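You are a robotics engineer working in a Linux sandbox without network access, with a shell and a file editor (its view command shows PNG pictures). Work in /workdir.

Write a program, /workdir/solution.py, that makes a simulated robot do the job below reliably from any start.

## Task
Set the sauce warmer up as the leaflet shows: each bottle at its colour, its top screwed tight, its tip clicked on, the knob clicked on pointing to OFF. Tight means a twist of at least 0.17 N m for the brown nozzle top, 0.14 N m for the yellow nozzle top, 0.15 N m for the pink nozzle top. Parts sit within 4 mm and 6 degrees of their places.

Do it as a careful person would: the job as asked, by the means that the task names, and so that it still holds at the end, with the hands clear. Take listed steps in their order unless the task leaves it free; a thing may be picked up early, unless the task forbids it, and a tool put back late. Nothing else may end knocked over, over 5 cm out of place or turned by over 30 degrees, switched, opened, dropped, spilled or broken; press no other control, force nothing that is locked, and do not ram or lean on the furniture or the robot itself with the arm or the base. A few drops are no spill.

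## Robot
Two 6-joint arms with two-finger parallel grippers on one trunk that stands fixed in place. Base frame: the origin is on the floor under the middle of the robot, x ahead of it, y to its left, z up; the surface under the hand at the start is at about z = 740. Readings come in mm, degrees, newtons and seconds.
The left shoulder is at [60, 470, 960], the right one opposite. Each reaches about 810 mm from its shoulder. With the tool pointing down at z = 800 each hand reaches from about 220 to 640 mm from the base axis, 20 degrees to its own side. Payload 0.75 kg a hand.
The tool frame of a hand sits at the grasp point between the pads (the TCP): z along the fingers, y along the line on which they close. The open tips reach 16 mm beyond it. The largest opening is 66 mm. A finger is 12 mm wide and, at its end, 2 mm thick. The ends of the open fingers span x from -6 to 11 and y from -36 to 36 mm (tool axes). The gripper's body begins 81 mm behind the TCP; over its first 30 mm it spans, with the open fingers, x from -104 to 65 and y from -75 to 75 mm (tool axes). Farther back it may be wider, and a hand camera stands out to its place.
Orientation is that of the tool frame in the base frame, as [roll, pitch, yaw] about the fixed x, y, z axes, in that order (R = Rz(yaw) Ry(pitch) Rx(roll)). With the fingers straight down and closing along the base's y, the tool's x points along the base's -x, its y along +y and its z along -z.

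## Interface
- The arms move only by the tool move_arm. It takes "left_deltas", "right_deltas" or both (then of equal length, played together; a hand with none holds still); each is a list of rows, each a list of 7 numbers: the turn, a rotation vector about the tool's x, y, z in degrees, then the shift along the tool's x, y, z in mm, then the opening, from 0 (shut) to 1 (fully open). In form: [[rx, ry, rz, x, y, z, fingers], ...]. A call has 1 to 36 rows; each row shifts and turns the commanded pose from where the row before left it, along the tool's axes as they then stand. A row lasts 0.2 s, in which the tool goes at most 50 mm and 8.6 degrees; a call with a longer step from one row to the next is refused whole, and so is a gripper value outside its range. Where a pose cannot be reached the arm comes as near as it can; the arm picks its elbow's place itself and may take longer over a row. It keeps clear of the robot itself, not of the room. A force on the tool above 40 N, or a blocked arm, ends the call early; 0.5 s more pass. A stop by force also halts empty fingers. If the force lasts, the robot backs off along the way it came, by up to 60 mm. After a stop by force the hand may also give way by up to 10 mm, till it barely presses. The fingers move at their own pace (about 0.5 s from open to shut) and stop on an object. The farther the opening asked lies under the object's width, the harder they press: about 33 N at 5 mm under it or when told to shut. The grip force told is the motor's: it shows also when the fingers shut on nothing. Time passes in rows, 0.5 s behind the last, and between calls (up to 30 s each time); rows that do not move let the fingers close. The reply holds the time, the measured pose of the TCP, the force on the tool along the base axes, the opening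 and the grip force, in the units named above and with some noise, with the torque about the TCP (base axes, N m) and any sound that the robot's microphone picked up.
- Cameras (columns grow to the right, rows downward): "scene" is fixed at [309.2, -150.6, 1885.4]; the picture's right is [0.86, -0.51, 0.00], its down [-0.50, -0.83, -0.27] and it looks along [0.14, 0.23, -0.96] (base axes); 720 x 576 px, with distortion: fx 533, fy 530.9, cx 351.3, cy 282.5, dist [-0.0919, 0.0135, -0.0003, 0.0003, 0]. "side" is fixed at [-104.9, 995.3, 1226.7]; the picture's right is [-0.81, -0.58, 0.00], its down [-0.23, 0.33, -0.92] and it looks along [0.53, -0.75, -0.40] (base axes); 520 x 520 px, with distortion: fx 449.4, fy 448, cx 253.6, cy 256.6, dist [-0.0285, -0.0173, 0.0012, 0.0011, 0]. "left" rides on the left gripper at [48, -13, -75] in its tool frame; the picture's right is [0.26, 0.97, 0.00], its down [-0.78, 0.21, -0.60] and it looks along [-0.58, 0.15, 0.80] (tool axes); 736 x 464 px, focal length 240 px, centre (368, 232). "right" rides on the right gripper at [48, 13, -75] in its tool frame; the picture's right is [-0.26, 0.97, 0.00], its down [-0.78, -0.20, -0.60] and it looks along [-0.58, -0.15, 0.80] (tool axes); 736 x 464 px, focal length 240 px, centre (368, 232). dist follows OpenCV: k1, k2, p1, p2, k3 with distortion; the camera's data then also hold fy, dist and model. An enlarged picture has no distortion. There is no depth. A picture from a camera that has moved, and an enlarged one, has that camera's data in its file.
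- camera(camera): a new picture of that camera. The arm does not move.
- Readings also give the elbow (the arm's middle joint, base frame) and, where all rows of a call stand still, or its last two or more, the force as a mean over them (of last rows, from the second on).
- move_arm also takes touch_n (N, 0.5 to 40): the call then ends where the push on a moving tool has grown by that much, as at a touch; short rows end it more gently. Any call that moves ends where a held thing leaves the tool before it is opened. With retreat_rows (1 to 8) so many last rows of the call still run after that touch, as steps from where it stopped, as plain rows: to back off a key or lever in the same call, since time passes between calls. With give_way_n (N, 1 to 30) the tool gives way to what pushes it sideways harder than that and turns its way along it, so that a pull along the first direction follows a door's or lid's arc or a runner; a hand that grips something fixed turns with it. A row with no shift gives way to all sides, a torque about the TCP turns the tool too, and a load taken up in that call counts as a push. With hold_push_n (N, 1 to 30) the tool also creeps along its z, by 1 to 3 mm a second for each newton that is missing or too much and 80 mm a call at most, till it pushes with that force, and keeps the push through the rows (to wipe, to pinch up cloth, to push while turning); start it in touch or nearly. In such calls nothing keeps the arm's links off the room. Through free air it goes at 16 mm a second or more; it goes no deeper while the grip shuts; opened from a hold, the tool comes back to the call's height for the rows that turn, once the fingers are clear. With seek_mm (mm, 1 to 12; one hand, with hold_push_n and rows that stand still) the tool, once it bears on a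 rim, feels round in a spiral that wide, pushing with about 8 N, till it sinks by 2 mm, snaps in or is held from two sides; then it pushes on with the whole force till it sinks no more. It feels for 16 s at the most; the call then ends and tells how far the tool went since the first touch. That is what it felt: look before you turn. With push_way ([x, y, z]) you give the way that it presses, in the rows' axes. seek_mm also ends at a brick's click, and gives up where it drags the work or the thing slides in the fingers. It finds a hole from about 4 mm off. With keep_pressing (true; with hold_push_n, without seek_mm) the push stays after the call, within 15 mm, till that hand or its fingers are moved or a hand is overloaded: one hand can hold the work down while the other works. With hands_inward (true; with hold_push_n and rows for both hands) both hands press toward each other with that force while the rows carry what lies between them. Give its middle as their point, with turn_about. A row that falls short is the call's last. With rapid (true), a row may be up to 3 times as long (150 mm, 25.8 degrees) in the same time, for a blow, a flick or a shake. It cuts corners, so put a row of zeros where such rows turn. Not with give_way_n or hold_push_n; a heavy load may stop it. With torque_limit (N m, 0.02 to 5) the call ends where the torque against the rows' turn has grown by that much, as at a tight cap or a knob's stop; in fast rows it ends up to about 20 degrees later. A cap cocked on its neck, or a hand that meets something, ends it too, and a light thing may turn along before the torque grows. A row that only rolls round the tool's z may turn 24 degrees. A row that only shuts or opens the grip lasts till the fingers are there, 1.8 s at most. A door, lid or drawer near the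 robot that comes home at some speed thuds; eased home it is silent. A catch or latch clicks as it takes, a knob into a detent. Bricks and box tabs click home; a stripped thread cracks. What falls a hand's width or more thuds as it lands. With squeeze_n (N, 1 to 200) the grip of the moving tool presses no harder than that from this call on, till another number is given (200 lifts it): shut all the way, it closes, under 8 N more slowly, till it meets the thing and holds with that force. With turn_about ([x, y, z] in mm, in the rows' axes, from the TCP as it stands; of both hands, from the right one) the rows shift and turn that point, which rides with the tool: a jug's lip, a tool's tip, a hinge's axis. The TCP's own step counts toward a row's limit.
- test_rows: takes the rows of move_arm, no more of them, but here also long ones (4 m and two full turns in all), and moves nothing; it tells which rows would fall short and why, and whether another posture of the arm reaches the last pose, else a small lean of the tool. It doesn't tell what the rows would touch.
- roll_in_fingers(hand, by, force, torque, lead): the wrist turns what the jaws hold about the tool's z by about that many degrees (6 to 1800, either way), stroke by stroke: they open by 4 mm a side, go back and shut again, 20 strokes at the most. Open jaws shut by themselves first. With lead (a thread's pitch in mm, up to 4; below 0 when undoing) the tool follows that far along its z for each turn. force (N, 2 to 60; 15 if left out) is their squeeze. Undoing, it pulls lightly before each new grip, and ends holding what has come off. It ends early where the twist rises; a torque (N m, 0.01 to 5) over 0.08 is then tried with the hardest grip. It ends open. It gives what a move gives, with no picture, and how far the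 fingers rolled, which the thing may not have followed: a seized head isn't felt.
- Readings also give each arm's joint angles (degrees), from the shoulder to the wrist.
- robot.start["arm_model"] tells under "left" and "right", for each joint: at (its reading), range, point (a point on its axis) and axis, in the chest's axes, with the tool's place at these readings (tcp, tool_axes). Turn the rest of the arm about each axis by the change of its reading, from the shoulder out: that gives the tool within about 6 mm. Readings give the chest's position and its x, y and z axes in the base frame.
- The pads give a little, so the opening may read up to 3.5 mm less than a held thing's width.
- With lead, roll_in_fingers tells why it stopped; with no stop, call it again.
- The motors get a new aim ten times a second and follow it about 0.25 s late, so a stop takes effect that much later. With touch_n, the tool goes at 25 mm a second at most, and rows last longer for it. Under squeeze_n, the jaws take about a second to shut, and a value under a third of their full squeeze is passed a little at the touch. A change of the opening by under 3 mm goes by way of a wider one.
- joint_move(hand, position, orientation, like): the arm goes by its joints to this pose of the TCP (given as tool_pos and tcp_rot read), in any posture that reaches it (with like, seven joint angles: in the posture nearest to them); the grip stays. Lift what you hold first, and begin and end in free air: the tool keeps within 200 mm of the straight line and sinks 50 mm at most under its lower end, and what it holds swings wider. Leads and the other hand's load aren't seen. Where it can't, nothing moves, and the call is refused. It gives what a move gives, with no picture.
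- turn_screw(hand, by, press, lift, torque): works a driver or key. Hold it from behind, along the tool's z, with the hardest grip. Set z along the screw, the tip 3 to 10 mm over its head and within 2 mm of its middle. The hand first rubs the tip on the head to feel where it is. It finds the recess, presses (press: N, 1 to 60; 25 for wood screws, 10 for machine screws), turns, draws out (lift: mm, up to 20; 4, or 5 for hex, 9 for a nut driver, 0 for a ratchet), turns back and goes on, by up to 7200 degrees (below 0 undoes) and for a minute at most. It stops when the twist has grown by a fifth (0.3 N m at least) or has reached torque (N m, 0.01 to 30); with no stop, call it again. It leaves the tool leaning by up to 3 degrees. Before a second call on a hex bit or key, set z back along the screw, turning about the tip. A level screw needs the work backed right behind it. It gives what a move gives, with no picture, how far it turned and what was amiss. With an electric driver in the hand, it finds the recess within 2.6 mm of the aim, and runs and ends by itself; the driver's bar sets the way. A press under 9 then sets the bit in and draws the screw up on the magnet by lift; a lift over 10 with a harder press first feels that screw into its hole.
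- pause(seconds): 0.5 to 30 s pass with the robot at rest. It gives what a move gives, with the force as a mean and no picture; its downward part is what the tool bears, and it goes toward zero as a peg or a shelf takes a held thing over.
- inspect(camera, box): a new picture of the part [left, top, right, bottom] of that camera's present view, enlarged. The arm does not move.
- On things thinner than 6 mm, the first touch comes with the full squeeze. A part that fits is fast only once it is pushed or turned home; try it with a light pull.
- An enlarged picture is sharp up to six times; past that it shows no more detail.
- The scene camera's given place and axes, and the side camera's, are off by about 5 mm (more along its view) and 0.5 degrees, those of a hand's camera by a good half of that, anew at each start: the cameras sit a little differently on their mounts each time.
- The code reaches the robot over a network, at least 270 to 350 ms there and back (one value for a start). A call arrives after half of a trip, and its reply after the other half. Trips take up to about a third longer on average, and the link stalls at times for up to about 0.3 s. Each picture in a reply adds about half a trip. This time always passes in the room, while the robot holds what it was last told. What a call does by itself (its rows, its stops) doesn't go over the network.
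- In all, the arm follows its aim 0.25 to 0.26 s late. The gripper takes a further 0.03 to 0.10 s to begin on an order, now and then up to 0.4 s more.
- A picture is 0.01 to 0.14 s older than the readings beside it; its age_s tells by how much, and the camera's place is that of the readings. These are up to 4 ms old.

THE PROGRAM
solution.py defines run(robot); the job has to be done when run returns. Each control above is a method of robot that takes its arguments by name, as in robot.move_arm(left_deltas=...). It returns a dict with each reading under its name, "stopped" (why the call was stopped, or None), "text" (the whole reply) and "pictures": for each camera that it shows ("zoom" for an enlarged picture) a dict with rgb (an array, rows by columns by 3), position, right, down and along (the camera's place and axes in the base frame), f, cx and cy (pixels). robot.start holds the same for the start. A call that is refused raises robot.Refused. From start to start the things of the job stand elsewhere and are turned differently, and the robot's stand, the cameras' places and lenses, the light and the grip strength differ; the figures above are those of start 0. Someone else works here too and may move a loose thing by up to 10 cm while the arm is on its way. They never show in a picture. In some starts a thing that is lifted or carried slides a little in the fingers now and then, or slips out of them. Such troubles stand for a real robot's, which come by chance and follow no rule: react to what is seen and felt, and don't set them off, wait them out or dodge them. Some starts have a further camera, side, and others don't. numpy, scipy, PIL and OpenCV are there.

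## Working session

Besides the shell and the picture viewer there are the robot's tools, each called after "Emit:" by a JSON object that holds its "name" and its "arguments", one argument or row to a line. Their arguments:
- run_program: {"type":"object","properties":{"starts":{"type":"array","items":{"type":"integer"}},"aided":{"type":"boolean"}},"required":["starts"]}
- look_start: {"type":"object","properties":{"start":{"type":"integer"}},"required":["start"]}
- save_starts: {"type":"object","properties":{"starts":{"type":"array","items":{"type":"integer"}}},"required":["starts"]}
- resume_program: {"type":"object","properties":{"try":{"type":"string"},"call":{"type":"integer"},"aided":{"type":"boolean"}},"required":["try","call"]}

Start 0 reads:
clock: 0.0
left_tool_pos: [386.3, 159.7, 983.5]
left_tcp_rot: [179.5, -0.6, 179.9]
left_wrist_force: [0.7, -0.4, -0.2]
left_torque: [0.03, 0.01, -0.02]
left_opening: 66.0
left_gripper_force: 0.1
left_joint angles: [43.5, 19.3, 0.0, 78.4, 0.1, 83.1, 43.4]
left_elbow: [172.9, 362.9, 1222.9]
right_tool_pos: [314.6, -162.7, 1056.1]
right_tcp_rot: [-179.5, -0.4, 180.0]
right_wrist_force: [-0.5, -0.4, 0.5]
right_torque: [0.03, -0.03, -0.02]
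right_opening: 66.0
right_gripper_force: 0.0
right_joint angles: [50.3, 8.2, 0.0, 80.3, 0.0, 92.2, 50.2]
right_elbow: [125.0, -392.0, 1248.1]
chest position: [-0.1, 0.2, 960.0]
chest axes: [[1.0, 0.0, 0.0], [0.0, 1.0, 0.0], [0.0, 0.0, 1.0]]
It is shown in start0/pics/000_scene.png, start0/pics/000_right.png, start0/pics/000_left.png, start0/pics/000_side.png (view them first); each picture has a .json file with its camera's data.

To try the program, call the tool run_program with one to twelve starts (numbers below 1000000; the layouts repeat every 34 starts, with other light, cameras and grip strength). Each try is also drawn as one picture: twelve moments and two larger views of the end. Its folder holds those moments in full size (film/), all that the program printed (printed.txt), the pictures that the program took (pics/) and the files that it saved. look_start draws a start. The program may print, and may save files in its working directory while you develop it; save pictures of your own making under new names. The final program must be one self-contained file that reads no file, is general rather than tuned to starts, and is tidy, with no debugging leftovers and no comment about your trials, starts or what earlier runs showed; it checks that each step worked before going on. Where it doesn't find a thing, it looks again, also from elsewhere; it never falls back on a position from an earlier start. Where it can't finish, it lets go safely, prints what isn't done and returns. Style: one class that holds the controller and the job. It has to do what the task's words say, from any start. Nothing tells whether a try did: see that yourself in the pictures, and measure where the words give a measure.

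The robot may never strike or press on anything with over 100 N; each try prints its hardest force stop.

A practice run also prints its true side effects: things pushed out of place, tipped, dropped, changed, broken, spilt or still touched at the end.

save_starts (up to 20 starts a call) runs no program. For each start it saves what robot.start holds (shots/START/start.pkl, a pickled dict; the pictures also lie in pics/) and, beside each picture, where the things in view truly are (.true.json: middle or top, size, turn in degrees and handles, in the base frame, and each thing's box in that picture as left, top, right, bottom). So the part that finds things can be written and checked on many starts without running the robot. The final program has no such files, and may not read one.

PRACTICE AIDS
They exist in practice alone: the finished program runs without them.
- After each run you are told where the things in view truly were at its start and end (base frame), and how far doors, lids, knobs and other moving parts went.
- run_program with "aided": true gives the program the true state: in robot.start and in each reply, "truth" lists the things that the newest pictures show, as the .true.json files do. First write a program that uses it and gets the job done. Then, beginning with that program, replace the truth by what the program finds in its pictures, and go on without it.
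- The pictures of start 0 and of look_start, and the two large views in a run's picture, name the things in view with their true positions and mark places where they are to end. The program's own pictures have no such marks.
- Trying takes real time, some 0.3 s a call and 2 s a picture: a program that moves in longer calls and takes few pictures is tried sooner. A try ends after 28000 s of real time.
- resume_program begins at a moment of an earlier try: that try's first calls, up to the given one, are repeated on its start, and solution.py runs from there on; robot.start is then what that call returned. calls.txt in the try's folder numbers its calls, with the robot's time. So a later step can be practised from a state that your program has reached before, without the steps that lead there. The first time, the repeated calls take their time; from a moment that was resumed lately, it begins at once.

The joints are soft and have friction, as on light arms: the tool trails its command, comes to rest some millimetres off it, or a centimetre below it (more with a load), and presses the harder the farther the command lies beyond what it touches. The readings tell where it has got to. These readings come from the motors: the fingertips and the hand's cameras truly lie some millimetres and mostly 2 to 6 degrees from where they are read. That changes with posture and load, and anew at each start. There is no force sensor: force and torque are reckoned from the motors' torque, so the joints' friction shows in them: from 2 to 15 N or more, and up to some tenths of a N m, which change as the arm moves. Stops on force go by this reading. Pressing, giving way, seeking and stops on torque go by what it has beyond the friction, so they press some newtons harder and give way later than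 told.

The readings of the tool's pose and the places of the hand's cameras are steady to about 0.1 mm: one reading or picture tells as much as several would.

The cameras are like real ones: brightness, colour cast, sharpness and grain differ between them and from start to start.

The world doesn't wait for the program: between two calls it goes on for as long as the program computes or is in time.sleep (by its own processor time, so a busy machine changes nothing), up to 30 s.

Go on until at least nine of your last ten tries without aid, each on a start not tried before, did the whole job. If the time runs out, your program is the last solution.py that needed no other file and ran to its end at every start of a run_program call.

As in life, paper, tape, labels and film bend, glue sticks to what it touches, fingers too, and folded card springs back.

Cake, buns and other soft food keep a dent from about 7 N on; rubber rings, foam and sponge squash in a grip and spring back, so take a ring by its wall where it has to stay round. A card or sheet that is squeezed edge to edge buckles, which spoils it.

```bash
cd /workdir; ls -laR . | head -50; cat start0/pics/*.json; nproc; python3 -c "import cv2, numpy, scipy; print(cv2.__version__, numpy.__version__, scipy.__version__)"
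```

```text
.:
total 16
drwxr-xr-x  4 agent agent 4096 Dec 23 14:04 .
drwxr-xr-x 22 root  root  4096 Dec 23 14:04 ..
drwxr-xr-x  2 agent agent 4096 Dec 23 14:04 pics
drwxr-xr-x  3 agent agent 4096 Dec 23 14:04 start0

./pics:
total 8
drwxr-xr-x 2 agent agent 4096 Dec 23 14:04 .
drwxr-xr-x 4 agent agent 4096 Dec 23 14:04 ..

./start0:
total 12
drwxr-xr-x 3 agent agent 4096 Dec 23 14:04 .
drwxr-xr-x 4 agent agent 4096 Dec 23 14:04 ..
drwxr-xr-x 2 agent agent 4096 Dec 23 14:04 pics

./start0/pics:
total 1924
drwxr-xr-x 2 agent agent   4096 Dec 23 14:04 .
drwxr-xr-x 3 agent agent   4096 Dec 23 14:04 ..
-rw-r--r-- 1 agent agent    196 Jan  1  1970 000_left.json
-rw-r--r-- 1 agent agent 505850 Jan  1  1970 000_left.png
-rw-r--r-- 1 agent agent    199 Jan  1  1970 000_right.json
-rw-r--r-- 1 agent agent 445927 Jan  1  1970 000_right.png
-rw-r--r-- 1 agent agent    276 Jan  1  1970 000_scene.json
-rw-r--r-- 1 agent agent 620944 Jan  1  1970 000_scene.png
-rw-r--r-- 1 agent agent    275 Jan  1  1970 000_side.json
-rw-r--r-- 1 agent agent 368584 Jan  1  1970 000_side.png
{"position": [339.1, 146.6, 1058.7], "right": [-0.2535, 0.9673, 0.0107], "down": [0.7817, 0.1983, 0.5913], "along": [0.5699, 0.1583, -0.8063], "f": 239.9, "cx": 368.0, "cy": 232.0, "age_s": 0.048}{"position": [268.0, -148.9, 1130.9], "right": [0.2557, 0.9667, -0.0107], "down": [0.7798, -0.1996, 0.5933], "along": [0.5714, -0.1601, -0.8049], "f": 239.9, "cx": 368.0, "cy": 232.0, "age_s": 0.044}{"position": [309.2, -150.6, 1885.4], "right": [0.8574, -0.5147, 0.0], "down": [-0.4954, -0.8253, -0.2708], "along": [0.1394, 0.2322, -0.9626], "f": 533.0, "cx": 351.3, "cy": 282.5, "fy": 530.9, "dist": [-0.0919, 0.0135, -0.0003, 0.0003, 0], "model": "radial", "age_s": 0.042}{"position": [-104.9, 995.3, 1226.7], "right": [-0.8144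, -0.5803, 0.0], "down": [-0.2318, 0.3253, -0.9167], "along": [0.532, -0.7466, -0.3995], "f": 449.4, "cx": 253.6, "cy": 256.6, "fy": 448.0, "dist": [-0.0285, -0.0173, 0.0012, 0.0011, 0], "model": "radial", "age_s": 0.05}2
4.12.0 2.3.5 1.16.1
```

View /workdir/start0/pics/000_scene.png

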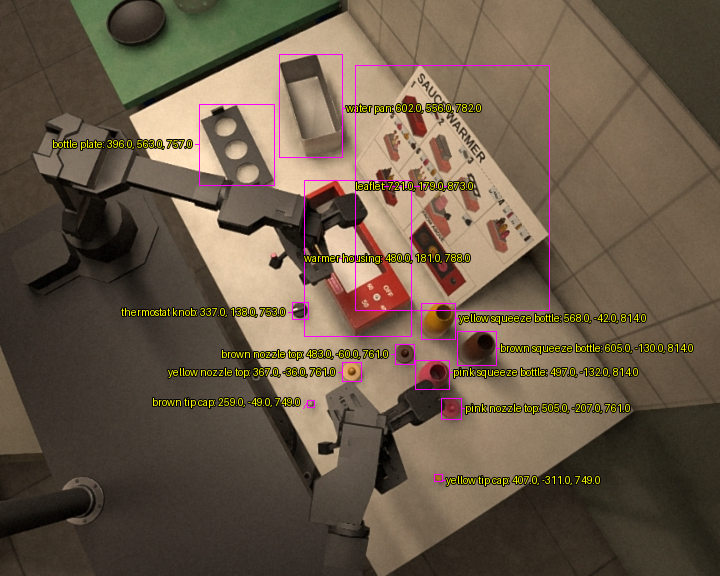

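View /workdir/start0/pics/000_right.png

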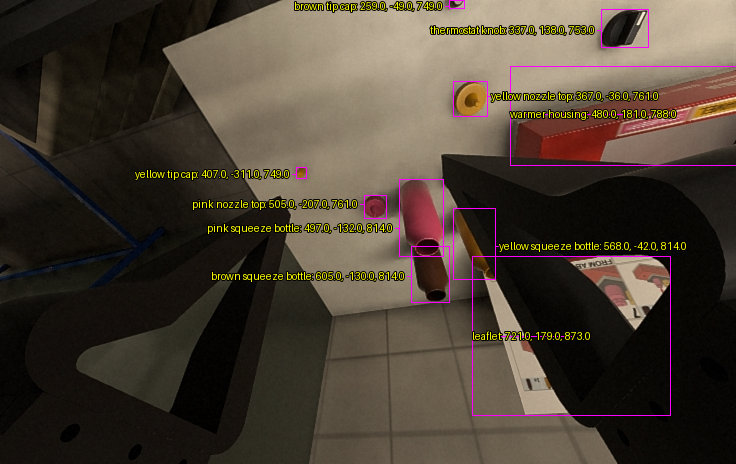

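View /workdir/start0/pics/000_left.png

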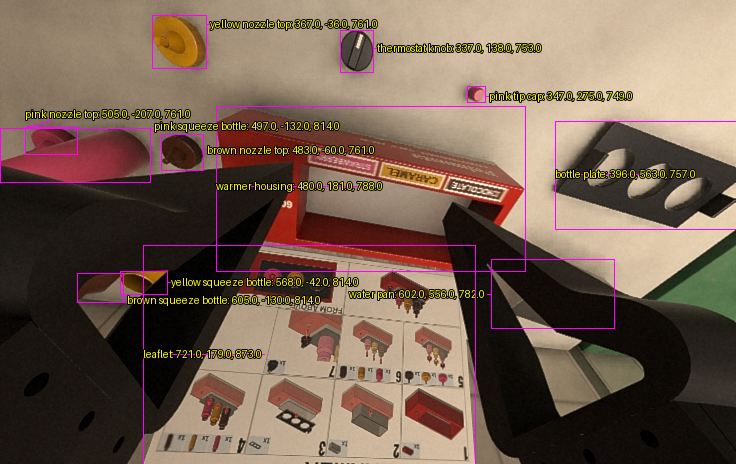

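View /workdir/start0/pics/000_side.png

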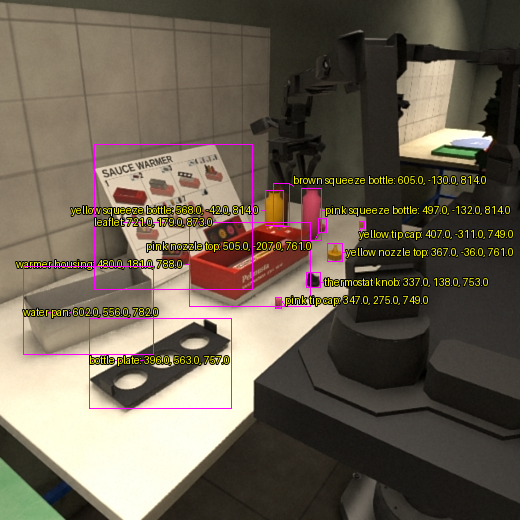

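Emit:
{"name": "save_starts", "arguments": {
  "starts": [0,1,2,3,4,5,6,7,8,9,10,11,12,13,14,15,16,17,18,19]
}}

```text
shots/0: start.pkl, pics/000_scene.true.json, pics/000_right.true.json, pics/000_left.true.json, pics/000_side.true.json
shots/1: start.pkl, pics/000_scene.true.json, pics/000_right.true.json, pics/000_left.true.json, pics/000_side.true.json
shots/2: start.pkl, pics/000_scene.true.json, pics/000_right.true.json, pics/000_left.true.json, pics/000_side.true.json
shots/3: start.pkl, pics/000_scene.true.json, pics/000_right.true.json, pics/000_left.true.json, pics/000_side.true.json
shots/4: start.pkl, pics/000_scene.true.json, pics/000_right.true.json, pics/000_left.true.json, pics/000_side.true.json
shots/5: start.pkl, pics/000_scene.true.json, pics/000_right.true.json, pics/000_left.true.json, pics/000_side.true.json
shots/6: start.pkl, pics/000_scene.true.json, pics/000_right.true.json, pics/000_left.true.json, pics/000_side.true.json
shots/7: start.pkl, pics/000_scene.true.json, pics/000_right.true.json, pics/000_left.true.json, pics/000_side.true.json
shots/8: start.pkl, pics/000_scene.true.json, pics/000_right.true.json, pics/000_left.true.json, pics/000_side.true.json
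shots/9: start.pkl, pics/000_scene.true.json, pics/000_right.true.json, pics/000_left.true.json, pics/000_side.true.json
shots/10: start.pkl, pics/000_scene.true.json, pics/000_right.true.json, pics/000_left.true.json, pics/000_side.true.json
shots/11: start.pkl, pics/000_scene.true.json, pics/000_right.true.json, pics/000_left.true.json, pics/000_side.true.json
shots/12: start.pkl, pics/000_scene.true.json, pics/000_right.true.json, pics/000_left.true.json, pics/000_side.true.json
shots/13: start.pkl, pics/000_scene.true.json, pics/000_right.true.json, pics/000_left.true.json, pics/000_side.true.json
shots/14: start.pkl, pics/000_scene.true.json, pics/000_right.true.json, pics/000_left.true.json, pics/000_side.true.json
shots/15: start.pkl, pics/000_scene.true.json, pics/000_right.true.json, pics/000_left.true.json, pics/000_side.true.json
shots/16: start.pkl, pics/000_scene.true.json, pics/000_right.true.json, pics/000_left.true.json, pics/000_side.true.json
shots/17: start.pkl, pics/000_scene.true.json, pics/000_right.true.json, pics/000_left.true.json, pics/000_side.true.json
shots/18: start.pkl, pics/000_scene.true.json, pics/000_right.true.json, pics/000_left.true.json, pics/000_side.true.json
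shots/19: start.pkl, pics/000_scene.true.json, pics/000_right.true.json, pics/000_left.true.json, pics/000_side.true.json
```

Emit:
{"name": "save_starts", "arguments": {
  "starts": [20,21,22,23,24,25,26,27,28,29,30,31,32,33]
}}

```text
shots/20: start.pkl, pics/000_scene.true.json, pics/000_right.true.json, pics/000_left.true.json, pics/000_side.true.json
shots/21: start.pkl, pics/000_scene.true.json, pics/000_right.true.json, pics/000_left.true.json, pics/000_side.true.json
shots/22: start.pkl, pics/000_scene.true.json, pics/000_right.true.json, pics/000_left.true.json, pics/000_side.true.json
shots/23: start.pkl, pics/000_scene.true.json, pics/000_right.true.json, pics/000_left.true.json, pics/000_side.true.json
shots/24: start.pkl, pics/000_scene.true.json, pics/000_right.true.json, pics/000_left.true.json, pics/000_side.true.json
shots/25: start.pkl, pics/000_scene.true.json, pics/000_right.true.json, pics/000_left.true.json, pics/000_side.true.json
shots/26: start.pkl, pics/000_scene.true.json, pics/000_right.true.json, pics/000_left.true.json, pics/000_side.true.json
shots/27: start.pkl, pics/000_scene.true.json, pics/000_right.true.json, pics/000_left.true.json, pics/000_side.true.json
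shots/28: start.pkl, pics/000_scene.true.json, pics/000_right.true.json, pics/000_left.true.json, pics/000_side.true.json
shots/29: start.pkl, pics/000_scene.true.json, pics/000_right.true.json, pics/000_left.true.json, pics/000_side.true.json
shots/30: start.pkl, pics/000_scene.true.json, pics/000_right.true.json, pics/000_left.true.json, pics/000_side.true.json
shots/31: start.pkl, pics/000_scene.true.json, pics/000_right.true.json, pics/000_left.true.json, pics/000_side.true.json
shots/32: start.pkl, pics/000_scene.true.json, pics/000_right.true.json, pics/000_left.true.json, pics/000_side.true.json
shots/33: start.pkl, pics/000_scene.true.json, pics/000_right.true.json, pics/000_left.true.json, pics/000_side.true.json
```

```bash
cd /workdir; ls shots/0 shots/0/pics; cat shots/0/pics/000_scene.true.json; echo; python3 -c "
import pickle
d=pickle.load(open('shots/0/start.pkl','rb'))
for k,v in d.items():
    if k=='pictures':
        for c,p in v.items(): print(c,{a:(b if a!='rgb' else b.shape) for a,b in p.items()})
    else: print(k,repr(v))
"; pip list 2>/dev/null; free -g
```

```text
shots/0:
pics
start.pkl

shots/0/pics:
000_left.json
000_left.png
000_left.true.json
000_right.json
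000_right.png
000_right.true.json
000_scene.json
000_scene.png
000_scene.true.json
000_side.json
000_side.png
000_side.true.json
{"time_s": 0.0, "things": [{"name": "warmer housing", "centre": [480.0, 181.0, 788.0], "size": [312.0, 134.0, 96.0], "yaw": -91.0, "tilt": 0, "foot_top_z": [740.0, 835.0], "box": [304, 180, 411, 336]}, {"name": "water pan", "centre": [602.0, 556.0, 782.0], "size": [224.0, 94.0, 84.0], "yaw": -104.0, "tilt": 0, "foot_top_z": [740.0, 824.0], "box": [279, 54, 342, 157]}, {"name": "bottle plate", "centre": [396.0, 563.0, 757.0], "size": [232.0, 98.0, 33.0], "yaw": -94.0, "tilt": 0, "foot_top_z": [740.0, 773.0], "box": [199, 104, 274, 185]}, {"name": "brown squeeze bottle", "centre": [605.0, -130.0, 814.0], "size": [52.0, 52.0, 149.0], "yaw": 21.0, "tilt": 0, "foot_top_z": [740.0, 889.0], "box": [457, 331, 496, 365]}, {"name": "yellow squeeze bottle", "centre": [568.0, -42.0, 814.0], "size": [52.0, 52.0, 149.0], "yaw": 8.0, "tilt": 0, "foot_top_z": [740.0, 889.0], "box": [421, 303, 455, 339]}, {"name": "pink squeeze bottle", "centre": [497.0, -132.0, 814.0], "size": [52.0, 52.0, 149.0], "yaw": -178.0, "tilt": 0, "foot_top_z": [740.0, 889.0], "box": [415, 360, 449, 389]}, {"name": "brown nozzle top", "centre": [483.0, -60.0, 761.0], "size": [40.0, 40.0, 42.0], "yaw": -94.0, "tilt": 0, "foot_top_z": [740.0, 782.0], "box": [395, 344, 414, 364]}, {"name": "brown tip cap", "centre": [259.0, -49.0, 749.0], "size": [14.0, 14.0, 19.0], "yaw": 19.0, "tilt": 0, "foot_top_z": [740.0, 759.0], "box": [307, 400, 314, 407]}, {"name": "yellow nozzle top", "centre": [367.0, -36.0, 761.0], "size": [40.0, 40.0, 42.0], "yaw": 70.0, "tilt": 0, "foot_top_z": [740.0, 782.0], "box": [342, 362, 361, 381]}, {"name": "yellow tip cap", "centre": [407.0, -311.0, 749.0], "size":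 [14.0, 14.0, 19.0], "yaw": -104.0, "tilt": 0, "foot_top_z": [740.0, 759.0], "box": [434, 474, 442, 481]}, {"name": "pink nozzle top", "centre": [505.0, -207.0, 761.0], "size": [40.0, 40.0, 42.0], "yaw": -98.0, "tilt": 0, "foot_top_z": [740.0, 782.0], "box": [441, 398, 461, 419]}, {"name": "pink tip cap", "centre": [347.0, 275.0, 749.0], "size": [14.0, 14.0, 19.0], "yaw": 74.0, "tilt": 0, "foot_top_z": [740.0, 759.0]}, {"name": "thermostat knob", "centre": [337.0, 138.0, 753.0], "size": [34.0, 34.0, 26.0], "yaw": 79.0, "tilt": 0, "foot_top_z": [740.0, 766.0], "box": [292, 302, 308, 319]}, {"name": "leaflet", "centre": [721.0, 179.0, 873.0], "size": [420.0, 193.0, 265.0], "yaw": -90.0, "tilt": 0, "foot_top_z": [740.0, 1005.0], "box": [355, 65, 549, 310]}]}
stopped None
text 'clock: 0.0\nleft_tool_pos: [386.3, 159.7, 983.5]\nleft_tcp_rot: [179.5, -0.6, 179.9]\nleft_wrist_force: [0.7, -0.4, -0.2]\nleft_torque: [0.03, 0.01, -0.02]\nleft_opening: 66.0\nleft_gripper_force: 0.1\nleft_joint angles: [43.5, 19.3, 0.0, 78.4, 0.1, 83.1, 43.4]\nleft_elbow: [172.9, 362.9, 1222.9]\nright_tool_pos: [314.6, -162.7, 1056.1]\nright_tcp_rot: [-179.5, -0.4, 180.0]\nright_wrist_force: [-0.5, -0.4, 0.5]\nright_torque: [0.03, -0.03, -0.02]\nright_opening: 66.0\nright_gripper_force: 0.0\nright_joint angles: [50.3, 8.2, 0.0, 80.3, 0.0, 92.2, 50.2]\nright_elbow: [125.0, -392.0, 1248.1]\nchest position: [-0.1, 0.2, 960.0]\nchest axes: [[1.0, 0.0, 0.0], [0.0, 1.0, 0.0], [0.0, 0.0, 1.0]]'
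clock 0.0
left_tool_pos [386.3, 159.7, 983.5]
left_tcp_rot [179.5, -0.6, 179.9]
left_wrist_force [0.7, -0.4, -0.2]
left_torque [0.03, 0.01, -0.02]
left_opening 66.0
left_gripper_force 0.1
left_joint angles [43.5, 19.3, 0.0, 78.4, 0.1, 83.1, 43.4]
left_elbow [172.9, 362.9, 1222.9]
right_tool_pos [314.6, -162.7, 1056.1]
right_tcp_rot [-179.5, -0.4, 180.0]
right_wrist_force [-0.5, -0.4, 0.5]
right_torque [0.03, -0.03, -0.02]
right_opening 66.0
right_gripper_force 0.0
right_joint angles [50.3, 8.2, 0.0, 80.3, 0.0, 92.2, 50.2]
right_elbow [125.0, -392.0, 1248.1]
chest position [-0.1, 0.2, 960.0]
chest axes [[1.0, 0.0, 0.0], [0.0, 1.0, 0.0], [0.0, 0.0, 1.0]]
scene {'position': array([ 309.2, -150.6, 1885.4]), 'right': array([ 0.8574, -0.5147,  0.    ]), 'down': array([-0.4954, -0.8253, -0.2708]), 'along': array([ 0.1394,  0.2322, -0.9626]), 'f': 533.0, 'cx': 351.3, 'cy': 282.5, 'fy': 530.9, 'dist': array([-0.0919,  0.0135, -0.0003,  0.0003,  0.    ]), 'model': 'radial', 'age_s': 0.042, 'rgb': (576, 720, 3)}
right {'position': array([ 268. , -148.9, 1130.9]), 'right': array([ 0.2557,  0.9667, -0.0107]), 'down': array([ 0.7798, -0.1996,  0.5933]), 'along': array([ 0.5714, -0.1601, -0.8049]), 'f': 239.9, 'cx': 368.0, 'cy': 232.0, 'age_s': 0.044, 'rgb': (464, 736, 3)}
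left {'position': array([ 339.1,  146.6, 1058.7]), 'right': array([-0.2535,  0.9673,  0.0107]), 'down': array([0.7817, 0.1983, 0.5913]), 'along': array([ 0.5699,  0.1583, -0.8063]), 'f': 239.9, 'cx': 368.0, 'cy': 232.0, 'age_s': 0.048, 'rgb': (464, 736, 3)}
side {'position': array([-104.9,  995.3, 1226.7]), 'right': array([-0.8144, -0.5803,  0.    ]), 'down': array([-0.2318,  0.3253, -0.9167]), 'along': array([ 0.532 , -0.7466, -0.3995]), 'f': 449.4, 'cx': 253.6, 'cy': 256.6, 'fy': 448.0, 'dist': array([-0.0285, -0.0173,  0.0012,  0.0011,  0.    ]), 'model': 'radial', 'age_s': 0.05, 'rgb': (520, 520, 3)}
arm_model {'left': {'at': [43.55, 19.34, 0.0, 78.35, 0.08, 83.11, 43.36], 'range': [[-175.0, 175.0], [-104.0, 70.0], [0.0, 0.0], [2.0, 178.0], [-175.0, 175.0], [-105.0, 126.0], [-175.0, 175.0]], 'point': [[60.0, 470.0, -48.1], [60.0, 470.0, 0.0], [60.0, 470.0, 0.0], [172.7, 362.8, 263.3], [316.4, 226.3, 236.6], [388.2, 158.0, 223.2], [387.1, 158.9, 118.5]], 'axis': [[0.0, 0.0, -1.0], [0.689, 0.7248, 0.0], [0.0, 0.0, 0.0], [0.689, 0.7248, 0.0], [-0.7183, 0.6828, 0.1339], [0.6888, 0.7249, -0.0015], [0.0111, -0.0085, 0.9999]], 'slides': [False, False, False, False, False, False, False], 'tcp': [386.1, 159.7, 23.5], 'tool_axes': [[-0.9999, 0.0022, 0.0103], [0.0023, 1.0, 0.0085], [-0.0103, 0.0085, -0.9999]]}, 'right': {'at': [50.33, 8.21, 0.0, 80.33, 0.03, 92.19, 50.24], 'range': [[-175.0, 175.0], [-104.0, 70.0], [0.0, 0.0], [2.0, 178.0], [-175.0, 175.0], [-105.0, 126.0], [-175.0, 175.0]], 'point': [[60.0, -470.0, -48.0], [60.0, -470.0, 0.0], [60.0, -470.0, 0.0], [125.0, -391.6, 288.4], [252.6, -237.8, 293.5], [316.5, -160.8, 296.1], [315.6, -161.8, 191.3]], 'axis': [[0.0, 0.0, 1.0], [-0.7697, 0.6384, 0.0], [0.0, 0.0, 0.0], [-0.7697, 0.6384, 0.0], [0.6382, 0.7694, 0.0255], [-0.7697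, 0.6384, 0.0006], [-0.0086, -0.0094, -0.9999]], 'slides': [False, False, False, False, False, False, False], 'tcp': [314.8, -162.7, 96.3], 'tool_axes': [[-1.0, -0.0007, 0.0078], [-0.0008, 1.0, -0.0094], [-0.0078, -0.0094, -0.9999]]}}
               total        used        free      shared  buff/cache   available
Mem:               3           0           3           0           0           3
Swap:              0           0           0
```

```bash
cd /workdir; mkdir -p tools view; cat > tools/truth.py <<'E'
import json,glob,pickle
def truth(s):
    T={}
    for f in sorted(glob.glob(f'/workdir/shots/{s}/pics/*.true.json')):
        for t in json.load(open(f))['things']:
            T.setdefault(t['name'],t)
    return T
def start(s): return pickle.load(open(f'/workdir/shots/{s}/start.pkl','rb'))
E
python3 -c "
import sys; sys.path.insert(0,'tools')
from truth import *
for s in range(34):
    T=truth(s); d=start(s)
    print('==',s,d['left_tool_pos'],d['right_tool_pos'],d['chest position'],list(d['pictures']), d['pictures']['scene']['position'],d['pictures']['scene']['f'],d['pictures']['scene']['rgb'].shape)
    print('  '+' | '.join(f\"{''.join(w[:2] for w in n.split())} {int(t['centre'][0])},{int(t['centre'][1])}\"+(f\" y{int(t['yaw'])}\" if n.split()[-1] in ('housing','pan','plate','knob','leaflet') else '') for n,t in T.items()))
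import collections
S=collections.defaultdict(set)
for s in range(34):
    for n,t in truth(s).items(): S[n].add((tuple(t['size']),tuple(t['foot_top_z']),t['tilt']))
for n in S: print(n,S[n])
"
```

```text
== 0 [386.3, 159.7, 983.5] [314.6, -162.7, 1056.1] [-0.1, 0.2, 960.0] ['scene', 'right', 'left', 'side'] [ 309.2 -150.6 1885.4] 533.0 (576, 720, 3)
  waho 480,181 y-91 | wapa 602,556 y-104 | bopl 396,563 y-94 | brsqbo 605,-130 | yesqbo 568,-42 | pisqbo 497,-132 | brnoto 483,-60 | brtica 259,-49 | yenoto 367,-36 | yetica 407,-311 | pinoto 505,-207 | pitica 347,275 | thkn 337,138 y79 | le 721,179 y-90
== 1 [325.6, 139.8, 1055.7] [267.3, -112.7, 1064.5] [-0.1, 0.0, 960.0] ['scene', 'right', 'left', 'side'] [-173.1 -445.3 1408. ] 711.1 (576, 720, 3)
  waho 455,212 y-86 | wapa 540,530 y-102 | bopl 295,458 y-95 | brsqbo 557,-172 | yesqbo 495,-72 | pisqbo 578,-79 | brnoto 408,-35 | brtica 529,18 | yenoto 380,-115 | yetica 268,-95 | pinoto 399,-197 | pitica 278,112 | thkn 343,110 y-83
== 2 [339.8, 100.5, 1026.4] [313.9, -163.9, 1056.5] [-0.1, 0.1, 960.2] ['scene', 'right', 'left', 'side'] [   9.2  172.3 2212.6] 717.2 (576, 720, 3)
  waho 503,149 y-89 | wapa 620,504 y10 | bopl 377,462 y-120 | brsqbo 469,-367 | yesqbo 496,-59 | pisqbo 692,-157 | brnoto 291,-45 | brtica 496,-251 | yenoto 497,-186 | yetica 401,-249 | pinoto 308,-175 | pitica 348,-29 | thkn 365,47 y-80 | le 703,159 y-94
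== 3 [348.3, 63.6, 1032.9] [360.4, -213.4, 1022.4] [-0.1, 0.0, 960.0] ['scene', 'right', 'left', 'side'] [ 586.5 -566.  1655.2] 617.3 (576, 720, 3)
  waho 463,101 y-82 | wapa 617,407 y178 | bopl 362,418 y-74 | brsqbo 688,-290 | yesqbo 539,-141 | pisqbo 520,-224 | brnoto 458,-125 | brtica 679,-161 | yenoto 313,-207 | yetica 553,-341 | pinoto 390,-359 | pitica 294,-85 | thkn 284,92 y-134 | le 712,81 y-91
== 4 [335.2, 113.4, 1008.3] [333.8, -119.0, 1053.2] [0.1, 0.1, 960.1] ['scene', 'right', 'left', 'side'] [ 588.9 -589.  1528.6] 587.4 (576, 720, 3)
  waho 495,126 y-95 | wapa 501,460 y93 | bopl 326,482 y-87 | brsqbo 692,-207 | yesqbo 661,-120 | pisqbo 574,-156 | brnoto 325,-18 | brtica 281,-231 | yenoto 494,-123 | yetica 421,-88 | pinoto 575,-274 | pitica 458,-217 | thkn 292,125 y23 | le 713,155 y-90
== 5 [353.2, 21.5, 982.5] [332.8, -253.8, 1112.9] [0.1, 0.0, 960.0] ['scene', 'right', 'left', 'side'] [  65.9  -19.2 1870.4] 567.3 (576, 720, 3)
  waho 437,103 y-98 | wapa 596,457 y-45 | bopl 407,450 y-86 | brsqbo 560,-301 | yesqbo 465,-111 | pisqbo 553,-210 | brnoto 270,-3 | brtica 308,-181 | yenoto 403,-248 | yetica 418,-421 | pinoto 375,-176 | pitica 303,69 | thkn 288,-72 y172 | le 664,83 y-93
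== 6 [343.7, 85.9, 1008.0] [424.6, -260.8, 1015.1] [0.0, 0.1, 960.0] ['scene', 'right', 'left', 'side'] [ 353.8  162.3 1933.3] 519.5 (576, 720, 3)
  waho 495,105 y-86 | wapa 557,459 y108 | bopl 334,323 y-93 | brsqbo 639,-358 | yesqbo 528,-183 | pisqbo 509,-287 | brnoto 414,-120 | brtica 607,-259 | yenoto 431,-200 | yetica 588,-152 | pinoto 327,-292 | pitica 274,34 | thkn 305,146 y-17 | le 700,90 y-91
== 7 [338.8, 104.3, 1016.5] [341.1, -242.5, 1099.5] [0.1, -0.0, 960.0] ['scene', 'right', 'left', 'side'] [  78.4 -723.2 1084.2] 625.6 (576, 720, 3)
  waho 511,100 y-88 | wapa 533,427 y-98 | bopl 322,352 y-73 | brsqbo 727,-245 | yesqbo 381,-102 | pisqbo 617,-216 | brnoto 508,-154 | brtica 380,-330 | yenoto 371,-230 | yetica 606,-299 | pinoto 531,-221 | pitica 578,-120 | thkn 332,-30 y74 | le 711,83 y-90
== 8 [344.2, 82.3, 984.3] [344.2, -238.1, 1085.1] [0.0, 0.1, 959.9] ['scene', 'right', 'left', 'side'] [ -14.7  358.1 2200.5] 716.4 (576, 720, 3)
  waho 479,76 y-93 | wapa 541,451 y-89 | bopl 338,378 y-57 | brsqbo 566,-348 | yesqbo 546,-133 | pisqbo 603,-222 | brnoto 303,-53 | brtica 582,22 | yenoto 443,-215 | yetica 335,-111 | pinoto 336,-289 | pitica 311,-198 | thkn 276,49 y-18 | le 717,107 y-91
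== 9 [362.3, 209.7, 1049.8] [286.3, -46.0, 1060.7] [0.1, 0.1, 960.0] ['scene', 'right', 'left', 'side'] [ 415.6  -44.4 2251.6] 619.4 (576, 720, 3)
  waho 503,217 y-88 | wapa 614,560 y136 | bopl 411,514 y-88 | brsqbo 650,-147 | yesqbo 439,-18 | pisqbo 548,-95 | brnoto 349,88 | brtica 334,163 | yenoto 369,-112 | yetica 332,-5 | pinoto 461,-314 | pitica 510,-15 | thkn 267,158 y95 | le 723,170 y-88
== 10 [288.7, 29.7, 1037.7] [395.1, -342.5, 1062.1] [-0.2, -0.0, 959.8] ['scene', 'right', 'left', 'side'] [ 160.6 -123.7 1838.2] 564.2 (576, 720, 3)
  waho 470,40 y-90 | wapa 536,371 y-97 | bopl 348,344 y-101 | brsqbo 583,-344 | yesqbo 529,-193 | pisqbo 640,-256 | brnoto 317,-82 | brtica 299,-399 | yenoto 380,-293 | yetica 366,-225 | pinoto 396,-380 | pitica 592,39 | thkn 376,-153 y-2
== 11 [271.0, 103.4, 1058.1] [277.6, -83.9, 1061.3] [-0.0, -0.1, 960.1] ['scene', 'right', 'left', 'side'] [ 601.7   22.2 2291.2] 670.2 (576, 720, 3)
  waho 543,222 y-95 | wapa 700,567 y-17 | bopl 475,671 y-107 | brsqbo 577,-278 | yesqbo 680,-48 | pisqbo 573,3 | brnoto 401,62 | brtica 513,-3 | yenoto 355,-39 | yetica 332,-190 | pinoto 598,-121 | pitica 652,152 | thkn 358,146 y-117
== 12 [334.9, 114.9, 1006.6] [330.5, -126.4, 1047.0] [-0.1, -0.1, 960.1] ['scene', 'right', 'left', 'side'] [ 639.3  -64.2 1897.4] 505.0 (576, 720, 3)
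  waho 455,212 y-95 | wapa 536,514 y-93 | bopl 373,554 y-83 | brsqbo 715,-243 | yesqbo 535,-16 | pisqbo 576,-161 | brnoto 408,9 | brtica 259,55 | yenoto 388,-101 | yetica 509,-245 | pinoto 364,-167 | pitica 318,240 | thkn 276,135 y73 | le 713,200 y-91
== 13 [261.5, 125.8, 1080.9] [275.4, -90.7, 1066.5] [0.1, 0.1, 959.9] ['scene', 'right', 'left', 'side'] [ 268.8  301.5 1891.5] 492.3 (576, 720, 3)
  waho 546,208 y-78 | wapa 663,529 y-44 | bopl 448,518 y-82 | brsqbo 682,-219 | yesqbo 672,-13 | pisqbo 706,-135 | brnoto 475,-46 | brtica 465,-173 | yenoto 549,-156 | yetica 341,-83 | pinoto 556,-234 | pitica 372,312 | thkn 367,160 y99
== 14 [347.0, 233.0, 1018.6] [346.0, -72.3, 1021.5] [-0.0, -0.1, 960.0] ['scene', 'right', 'left', 'side'] [ 682.    27.8 1810.1] 526.0 (576, 720, 3)
  waho 526,161 y-86 | wapa 506,520 y-94 | bopl 326,502 y-89 | brsqbo 638,-130 | yesqbo 565,-49 | pisqbo 546,-170 | brnoto 396,-31 | brtica 402,142 | yenoto 337,-149 | yetica 259,-4 | pinoto 444,-191 | pitica 406,23 | thkn 326,230 y109 | le 727,179 y-91
== 15 [327.3, 135.7, 1060.6] [320.9, -149.6, 1020.5] [0.0, -0.1, 960.1] ['scene', 'right', 'left', 'side'] [ 136.2 -746.4 1216.8] 580.1 (576, 720, 3)
  waho 544,157 y-95 | wapa 600,501 y102 | bopl 436,483 y-105 | brsqbo 671,-321 | yesqbo 669,-122 | pisqbo 640,-222 | brnoto 591,-73 | brtica 302,-303 | yenoto 508,-216 | yetica 510,-155 | pinoto 436,-234 | pitica 332,-82 | thkn 329,46 y129
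== 16 [336.1, 111.3, 983.7] [323.3, -144.7, 1050.9] [0.0, 0.0, 960.0] ['scene', 'right', 'left', 'side'] [ 628.1  253.5 1868.7] 517.1 (576, 720, 3)
  waho 512,197 y-80 | wapa 612,521 y33 | bopl 306,422 y-100 | brsqbo 600,-261 | yesqbo 506,-25 | pisqbo 573,-123 | brnoto 358,-85 | brtica 422,-32 | yenoto 470,-113 | yetica 651,-194 | pinoto 500,-271 | pitica 599,-38 | thkn 310,132 y20 | le 724,190 y-90
== 17 [267.1, 113.2, 1089.9] [328.8, -129.8, 984.6] [0.0, 0.1, 960.1] ['scene', 'right', 'left', 'side'] [ 537.9  165.2 1870.1] 562.1 (576, 720, 3)
  waho 497,198 y-104 | wapa 601,506 y10 | bopl 344,542 y-83 | brsqbo 644,-96 | yesqbo 552,-35 | pisqbo 540,-138 | brnoto 382,-68 | brtica 447,-141 | yenoto 298,-59 | yetica 344,-159 | pinoto 433,-204 | pitica 258,109 | thkn 356,15 y163
== 18 [335.3, 114.8, 984.4] [262.9, -122.0, 1073.3] [-0.0, -0.0, 960.0] ['scene', 'right', 'left', 'side'] [ 584.9 -165.  1884.5] 571.9 (576, 720, 3)
  waho 472,107 y-89 | wapa 536,490 y98 | bopl 352,420 y-71 | brsqbo 484,-246 | yesqbo 526,-138 | pisqbo 598,-236 | brnoto 349,-38 | brtica 362,47 | yenoto 390,-266 | yetica 389,-101 | pinoto 573,-346 | pitica 570,-28 | thkn 302,60 y-100 | le 699,39 y-88
== 19 [384.5, 164.7, 984.6] [329.7, -130.2, 1028.5] [0.2, -0.3, 960.1] ['scene', 'right', 'left', 'side'] [  259.8 -1088.1  1230.5] 717.2 (576, 720, 3)
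  waho 476,198 y104 | wapa 540,505 y114 | bopl 295,478 y85 | brsqbo 654,-196 | yesqbo 503,-68 | pisqbo 533,-164 | brnoto 351,-44 | brtica 255,-94 | yenoto 454,-140 | yetica 408,-190 | pinoto 305,-252 | pitica 585,-248 | thkn 292,43 y77 | le 712,99 y-88
== 20 [324.0, 143.8, 1025.0] [340.2, -97.5, 983.1] [0.0, 0.2, 959.9] ['scene', 'right', 'left', 'side'] [ 690.3 -704.9 1232. ] 624.8 (576, 720, 3)
  waho 554,238 y-95 | wapa 608,637 y-69 | bopl 421,555 y-102 | brsqbo 483,-284 | yesqbo 575,-18 | pisqbo 643,-106 | brnoto 413,116 | brtica 480,-106 | yenoto 412,-86 | yetica 552,-112 | pinoto 535,-194 | pitica 338,-109 | thkn 342,117 y50
== 21 [382.0, 169.0, 983.8] [344.7, -79.6, 983.1] [-0.0, -0.1, 959.9] ['scene', 'right', 'left', 'side'] [ 122.7  386.9 1877.6] 501.6 (576, 720, 3)
  waho 496,221 y-94 | wapa 573,574 y78 | bopl 380,565 y-111 | brsqbo 626,-211 | yesqbo 528,-36 | pisqbo 607,-119 | brnoto 381,19 | brtica 256,196 | yenoto 396,-97 | yetica 295,-84 | pinoto 354,-296 | pitica 505,-186 | thkn 296,96 y-9 | le 693,194 y-90
== 22 [354.3, 222.5, 1047.9] [339.8, -99.1, 983.4] [0.1, 0.2, 960.0] ['scene', 'right', 'left', 'side'] [ -42.9  -16.6 2186.9] 717.2 (576, 720, 3)
  waho 517,212 y-92 | wapa 617,582 y-100 | bopl 432,509 y-90 | brsqbo 618,-241 | yesqbo 564,-21 | pisqbo 580,-160 | brnoto 396,35 | brtica 342,70 | yenoto 357,-163 | yetica 349,-74 | pinoto 410,-269 | pitica 540,-244 | thkn 387,232 y-171 | le 729,104 y-89
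== 23 [340.9, 95.5, 1018.1] [352.0, -225.9, 1066.4] [0.1, -0.0, 959.9] ['scene', 'right', 'left', 'side'] [ 525.1 -113.3 1908.7] 418.3 (576, 720, 3)
  waho 471,103 y-92 | wapa 686,527 y95 | bopl 435,424 y-110 | brsqbo 543,-253 | yesqbo 541,-144 | pisqbo 687,-207 | brnoto 376,-119 | yenoto 347,-57 | yetica 681,-294 | pinoto 355,-233 | pitica 363,116 | thkn 279,0 y114 | le 709,140 y-88
== 24 [266.5, 114.7, 1084.1] [336.1, -111.8, 1051.6] [-0.0, -0.0, 960.1] ['scene', 'right', 'left', 'side'] [ 138.  -700.1 1093.7] 588.0 (576, 720, 3)
  waho 416,221 y-90 | wapa 585,566 y-47 | bopl 338,517 y-54 | brsqbo 689,-190 | yesqbo 521,-1 | pisqbo 590,-118 | brnoto 411,-46 | brtica 340,-162 | yenoto 290,-130 | yetica 513,89 | pinoto 512,-254 | pitica 337,19 | thkn 281,-5 y17
== 25 [335.8, 111.9, 984.4] [319.8, -152.3, 1038.6] [-0.0, -0.0, 960.0] ['scene', 'right', 'left', 'side'] [ 489.5 -169.  1862.6] 489.7 (576, 720, 3)
  waho 514,217 y-88 | wapa 671,511 y-169 | bopl 442,565 y-66 | brsqbo 516,-225 | yesqbo 568,-21 | pisqbo 555,-131 | brnoto 390,87 | brtica 259,-38 | yenoto 377,-42 | yetica 557,-288 | pinoto 400,-289 | pitica 403,-200 | thkn 316,28 y-113 | le 721,174 y-89
== 26 [318.0, 155.8, 1035.4] [309.1, -174.2, 1075.3] [-0.0, -0.1, 959.9] ['scene', 'right', 'left', 'side'] [  54.  -688.6 1265.3] 717.2 (576, 720, 3)
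  waho 471,202 y-102 | wapa 664,548 y24 | bopl 425,554 y-114 | brsqbo 675,-171 | yesqbo 572,-23 | pisqbo 579,-156 | brnoto 496,-55 | brtica 429,-106 | yenoto 309,-71 | yetica 415,-291 | pinoto 398,-226 | pitica 373,-126 | thkn 301,31 y48 | le 710,232 y-89
== 27 [336.5, 109.5, 1006.0] [312.6, -167.0, 1053.3] [-0.0, 0.1, 960.0] ['scene', 'right', 'left', 'side'] [ 452.   -49.5 2279.9] 569.9 (576, 720, 3)
  waho 432,193 y-176 | wapa 628,524 y-21 | bopl 396,483 y-80 | brsqbo 684,-300 | yesqbo 477,37 | pisqbo 674,-147 | brnoto 453,-99 | brtica 314,-158 | yenoto 554,-223 | yetica 320,-53 | pinoto 359,-291 | pitica 599,-135 | thkn 362,44 y156 | le 746,122 y-91
== 28 [335.8, 112.8, 983.8] [298.2, -191.5, 1104.0] [-0.1, 0.0, 960.0] ['scene', 'right', 'left', 'side'] [  63.7 -792.4 1250.2] 630.5 (576, 720, 3)
  waho 476,94 y-86 | wapa 582,470 y-151 | bopl 305,312 y-91 | brsqbo 609,-362 | yesqbo 490,-120 | pisqbo 594,-173 | brnoto 373,-149 | brtica 540,-377 | yenoto 478,-199 | yetica 328,6 | pinoto 412,-271 | pitica 600,-271 | thkn 295,-88 y-77 | le 692,112 y-94
== 29 [334.6, 114.9, 985.0] [321.5, -148.1, 1026.5] [-0.0, -0.1, 960.1] ['scene', 'right', 'left', 'side'] [  73.2  242.2 1924.2] 544.8 (576, 720, 3)
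  waho 444,200 y-95 | wapa 612,573 y158 | bopl 395,534 y-93 | brsqbo 706,-239 | yesqbo 492,-26 | pisqbo 602,-173 | brnoto 376,-45 | brtica 438,-149 | yenoto 376,-116 | yetica 285,-219 | pinoto 524,-206 | pitica 298,142 | thkn 324,61 y-16 | le 706,125 y-91
== 30 [344.0, 82.8, 1012.9] [372.9, -189.6, 1004.2] [-0.1, 0.2, 959.9] ['scene', 'right', 'left', 'side'] [ 660.2  -46.8 2259.2] 717.2 (576, 720, 3)
  waho 563,154 y-88 | wapa 677,488 y45 | bopl 339,436 y-98 | brsqbo 607,-379 | yesqbo 567,-112 | pisqbo 543,-246 | brnoto 471,-84 | brtica 560,-34 | yenoto 495,-170 | yetica 335,-86 | pinoto 394,-191 | pitica 628,-130 | thkn 420,-19 y-64
== 31 [349.6, 58.8, 1004.8] [377.0, -280.6, 1052.9] [-0.1, 0.2, 959.9] ['scene', 'right', 'left', 'side'] [  98.5  163.9 1900.7] 568.1 (576, 720, 3)
  waho 470,90 y-90 | wapa 584,496 y-150 | bopl 357,467 y-101 | brsqbo 604,-354 | yesqbo 571,-126 | pisqbo 560,-242 | brnoto 317,-51 | brtica 565,59 | yenoto 418,-133 | yetica 289,-186 | pinoto 392,-341 | pitica 578,-41 | thkn 312,61 y120 | le 723,1 y-87
== 32 [316.2, 159.9, 1099.9] [325.2, -139.5, 1033.1] [0.1, 0.1, 960.0] ['scene', 'right', 'left', 'side'] [   3.8  113.9 2193.7] 717.2 (576, 720, 3)
  waho 530,244 y-92 | wapa 636,623 y-125 | bopl 448,581 y-98 | brsqbo 555,-202 | yesqbo 614,5 | pisqbo 707,-98 | brnoto 470,6 | brtica 295,38 | yenoto 527,-67 | yetica 634,-241 | pinoto 372,-145 | pitica 325,-1 | thkn 378,211 y-65
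== 33 [346.2, 74.5, 1034.5] [405.4, -193.9, 984.3] [-0.2, -0.0, 959.9] ['scene', 'right', 'left', 'side'] [ 351.4  -29.8 2268.1] 716.1 (576, 720, 3)
  waho 507,137 y-96 | wapa 583,470 y-7 | bopl 367,475 y-105 | brsqbo 643,-340 | yesqbo 535,-95 | pisqbo 586,-230 | brnoto 418,-119 | brtica 280,-267 | yenoto 505,-208 | yetica 411,-55 | pinoto 538,-316 | pitica 397,-9 | thkn 340,-36 y45 | le 708,133 y-91
warmer housing {((312.0, 134.0, 96.0), (740.0, 835.0), 0)}
water pan {((224.0, 94.0, 84.0), (740.0, 824.0), 0)}
bottle plate {((232.0, 98.0, 33.0), (740.0, 773.0), 0)}
brown squeeze bottle {((52.0, 52.0, 149.0), (740.0, 889.0), 0)}
yellow squeeze bottle {((52.0, 52.0, 149.0), (740.0, 889.0), 0)}
pink squeeze bottle {((52.0, 52.0, 149.0), (740.0, 889.0), 0)}
brown nozzle top {((40.0, 40.0, 42.0), (740.0, 782.0), 0)}
brown tip cap {((14.0, 14.0, 19.0), (740.0, 759.0), 0)}
yellow nozzle top {((40.0, 40.0, 42.0), (740.0, 782.0), 0)}
yellow tip cap {((14.0, 14.0, 19.0), (740.0, 759.0), 0)}
pink nozzle top {((40.0, 40.0, 42.0), (740.0, 782.0), 0)}
pink tip cap {((14.0, 14.0, 19.0), (740.0, 759.0), 0)}
thermostat knob {((34.0, 34.0, 26.0), (740.0, 766.0), 0)}
leaflet {((420.0, 193.0, 265.0), (740.0, 1005.0), 0)}
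```

```bash
cd /workdir; cat > tools/mont.py <<'E'
import sys,cv2,numpy as np
def mont(ims,cols,out,scale=1.0,labels=None):
    ims=[cv2.imread(i) if isinstance(i,str) else i for i in ims]
    ims=[cv2.resize(i,None,fx=scale,fy=scale,interpolation=cv2.INTER_AREA if scale<1 else cv2.INTER_CUBIC) for i in ims]
    h=max(i.shape[0] for i in ims);w=max(i.shape[1] for i in ims)
    rows=(len(ims)+cols-1)//cols
    M=np.zeros((rows*h,cols*w,3),np.uint8)
    for k,i in enumerate(ims):
        if i.ndim==2: i=cv2.cvtColor(i,cv2.COLOR_GRAY2BGR)
        i=i.copy()
        if labels: cv2.putText(i,str(labels[k]),(4,18),0,0.6,(0,255,255),2)
        M[k//cols*h:k//cols*h+i.shape[0],k%cols*w:k%cols*w+i.shape[1]]=i
    cv2.imwrite(out,M)
if __name__=='__main__':
    import os
    fs=sys.argv[4:]
    mont(fs,int(sys.argv[2]),sys.argv[1],float(sys.argv[3]),[os.path.basename(f)[:-4] for f in fs])
E
python3 -c "
import sys; sys.path.insert(0,'tools')
from mont import mont
mont([f'shots/{s}/pics/000_scene.png' for s in range(1,13)],4,'view/a.png',0.66,list(range(1,13)))
mont([f'shots/{s}/pics/000_scene.png' for s in range(13,25)],4,'view/b.png',0.66,list(range(13,25)))
mont([f'shots/{s}/pics/000_scene.png' for s in range(25,34)],3,'view/c.png',0.66,list(range(25,34)))
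"
```

```text
(no output)
```

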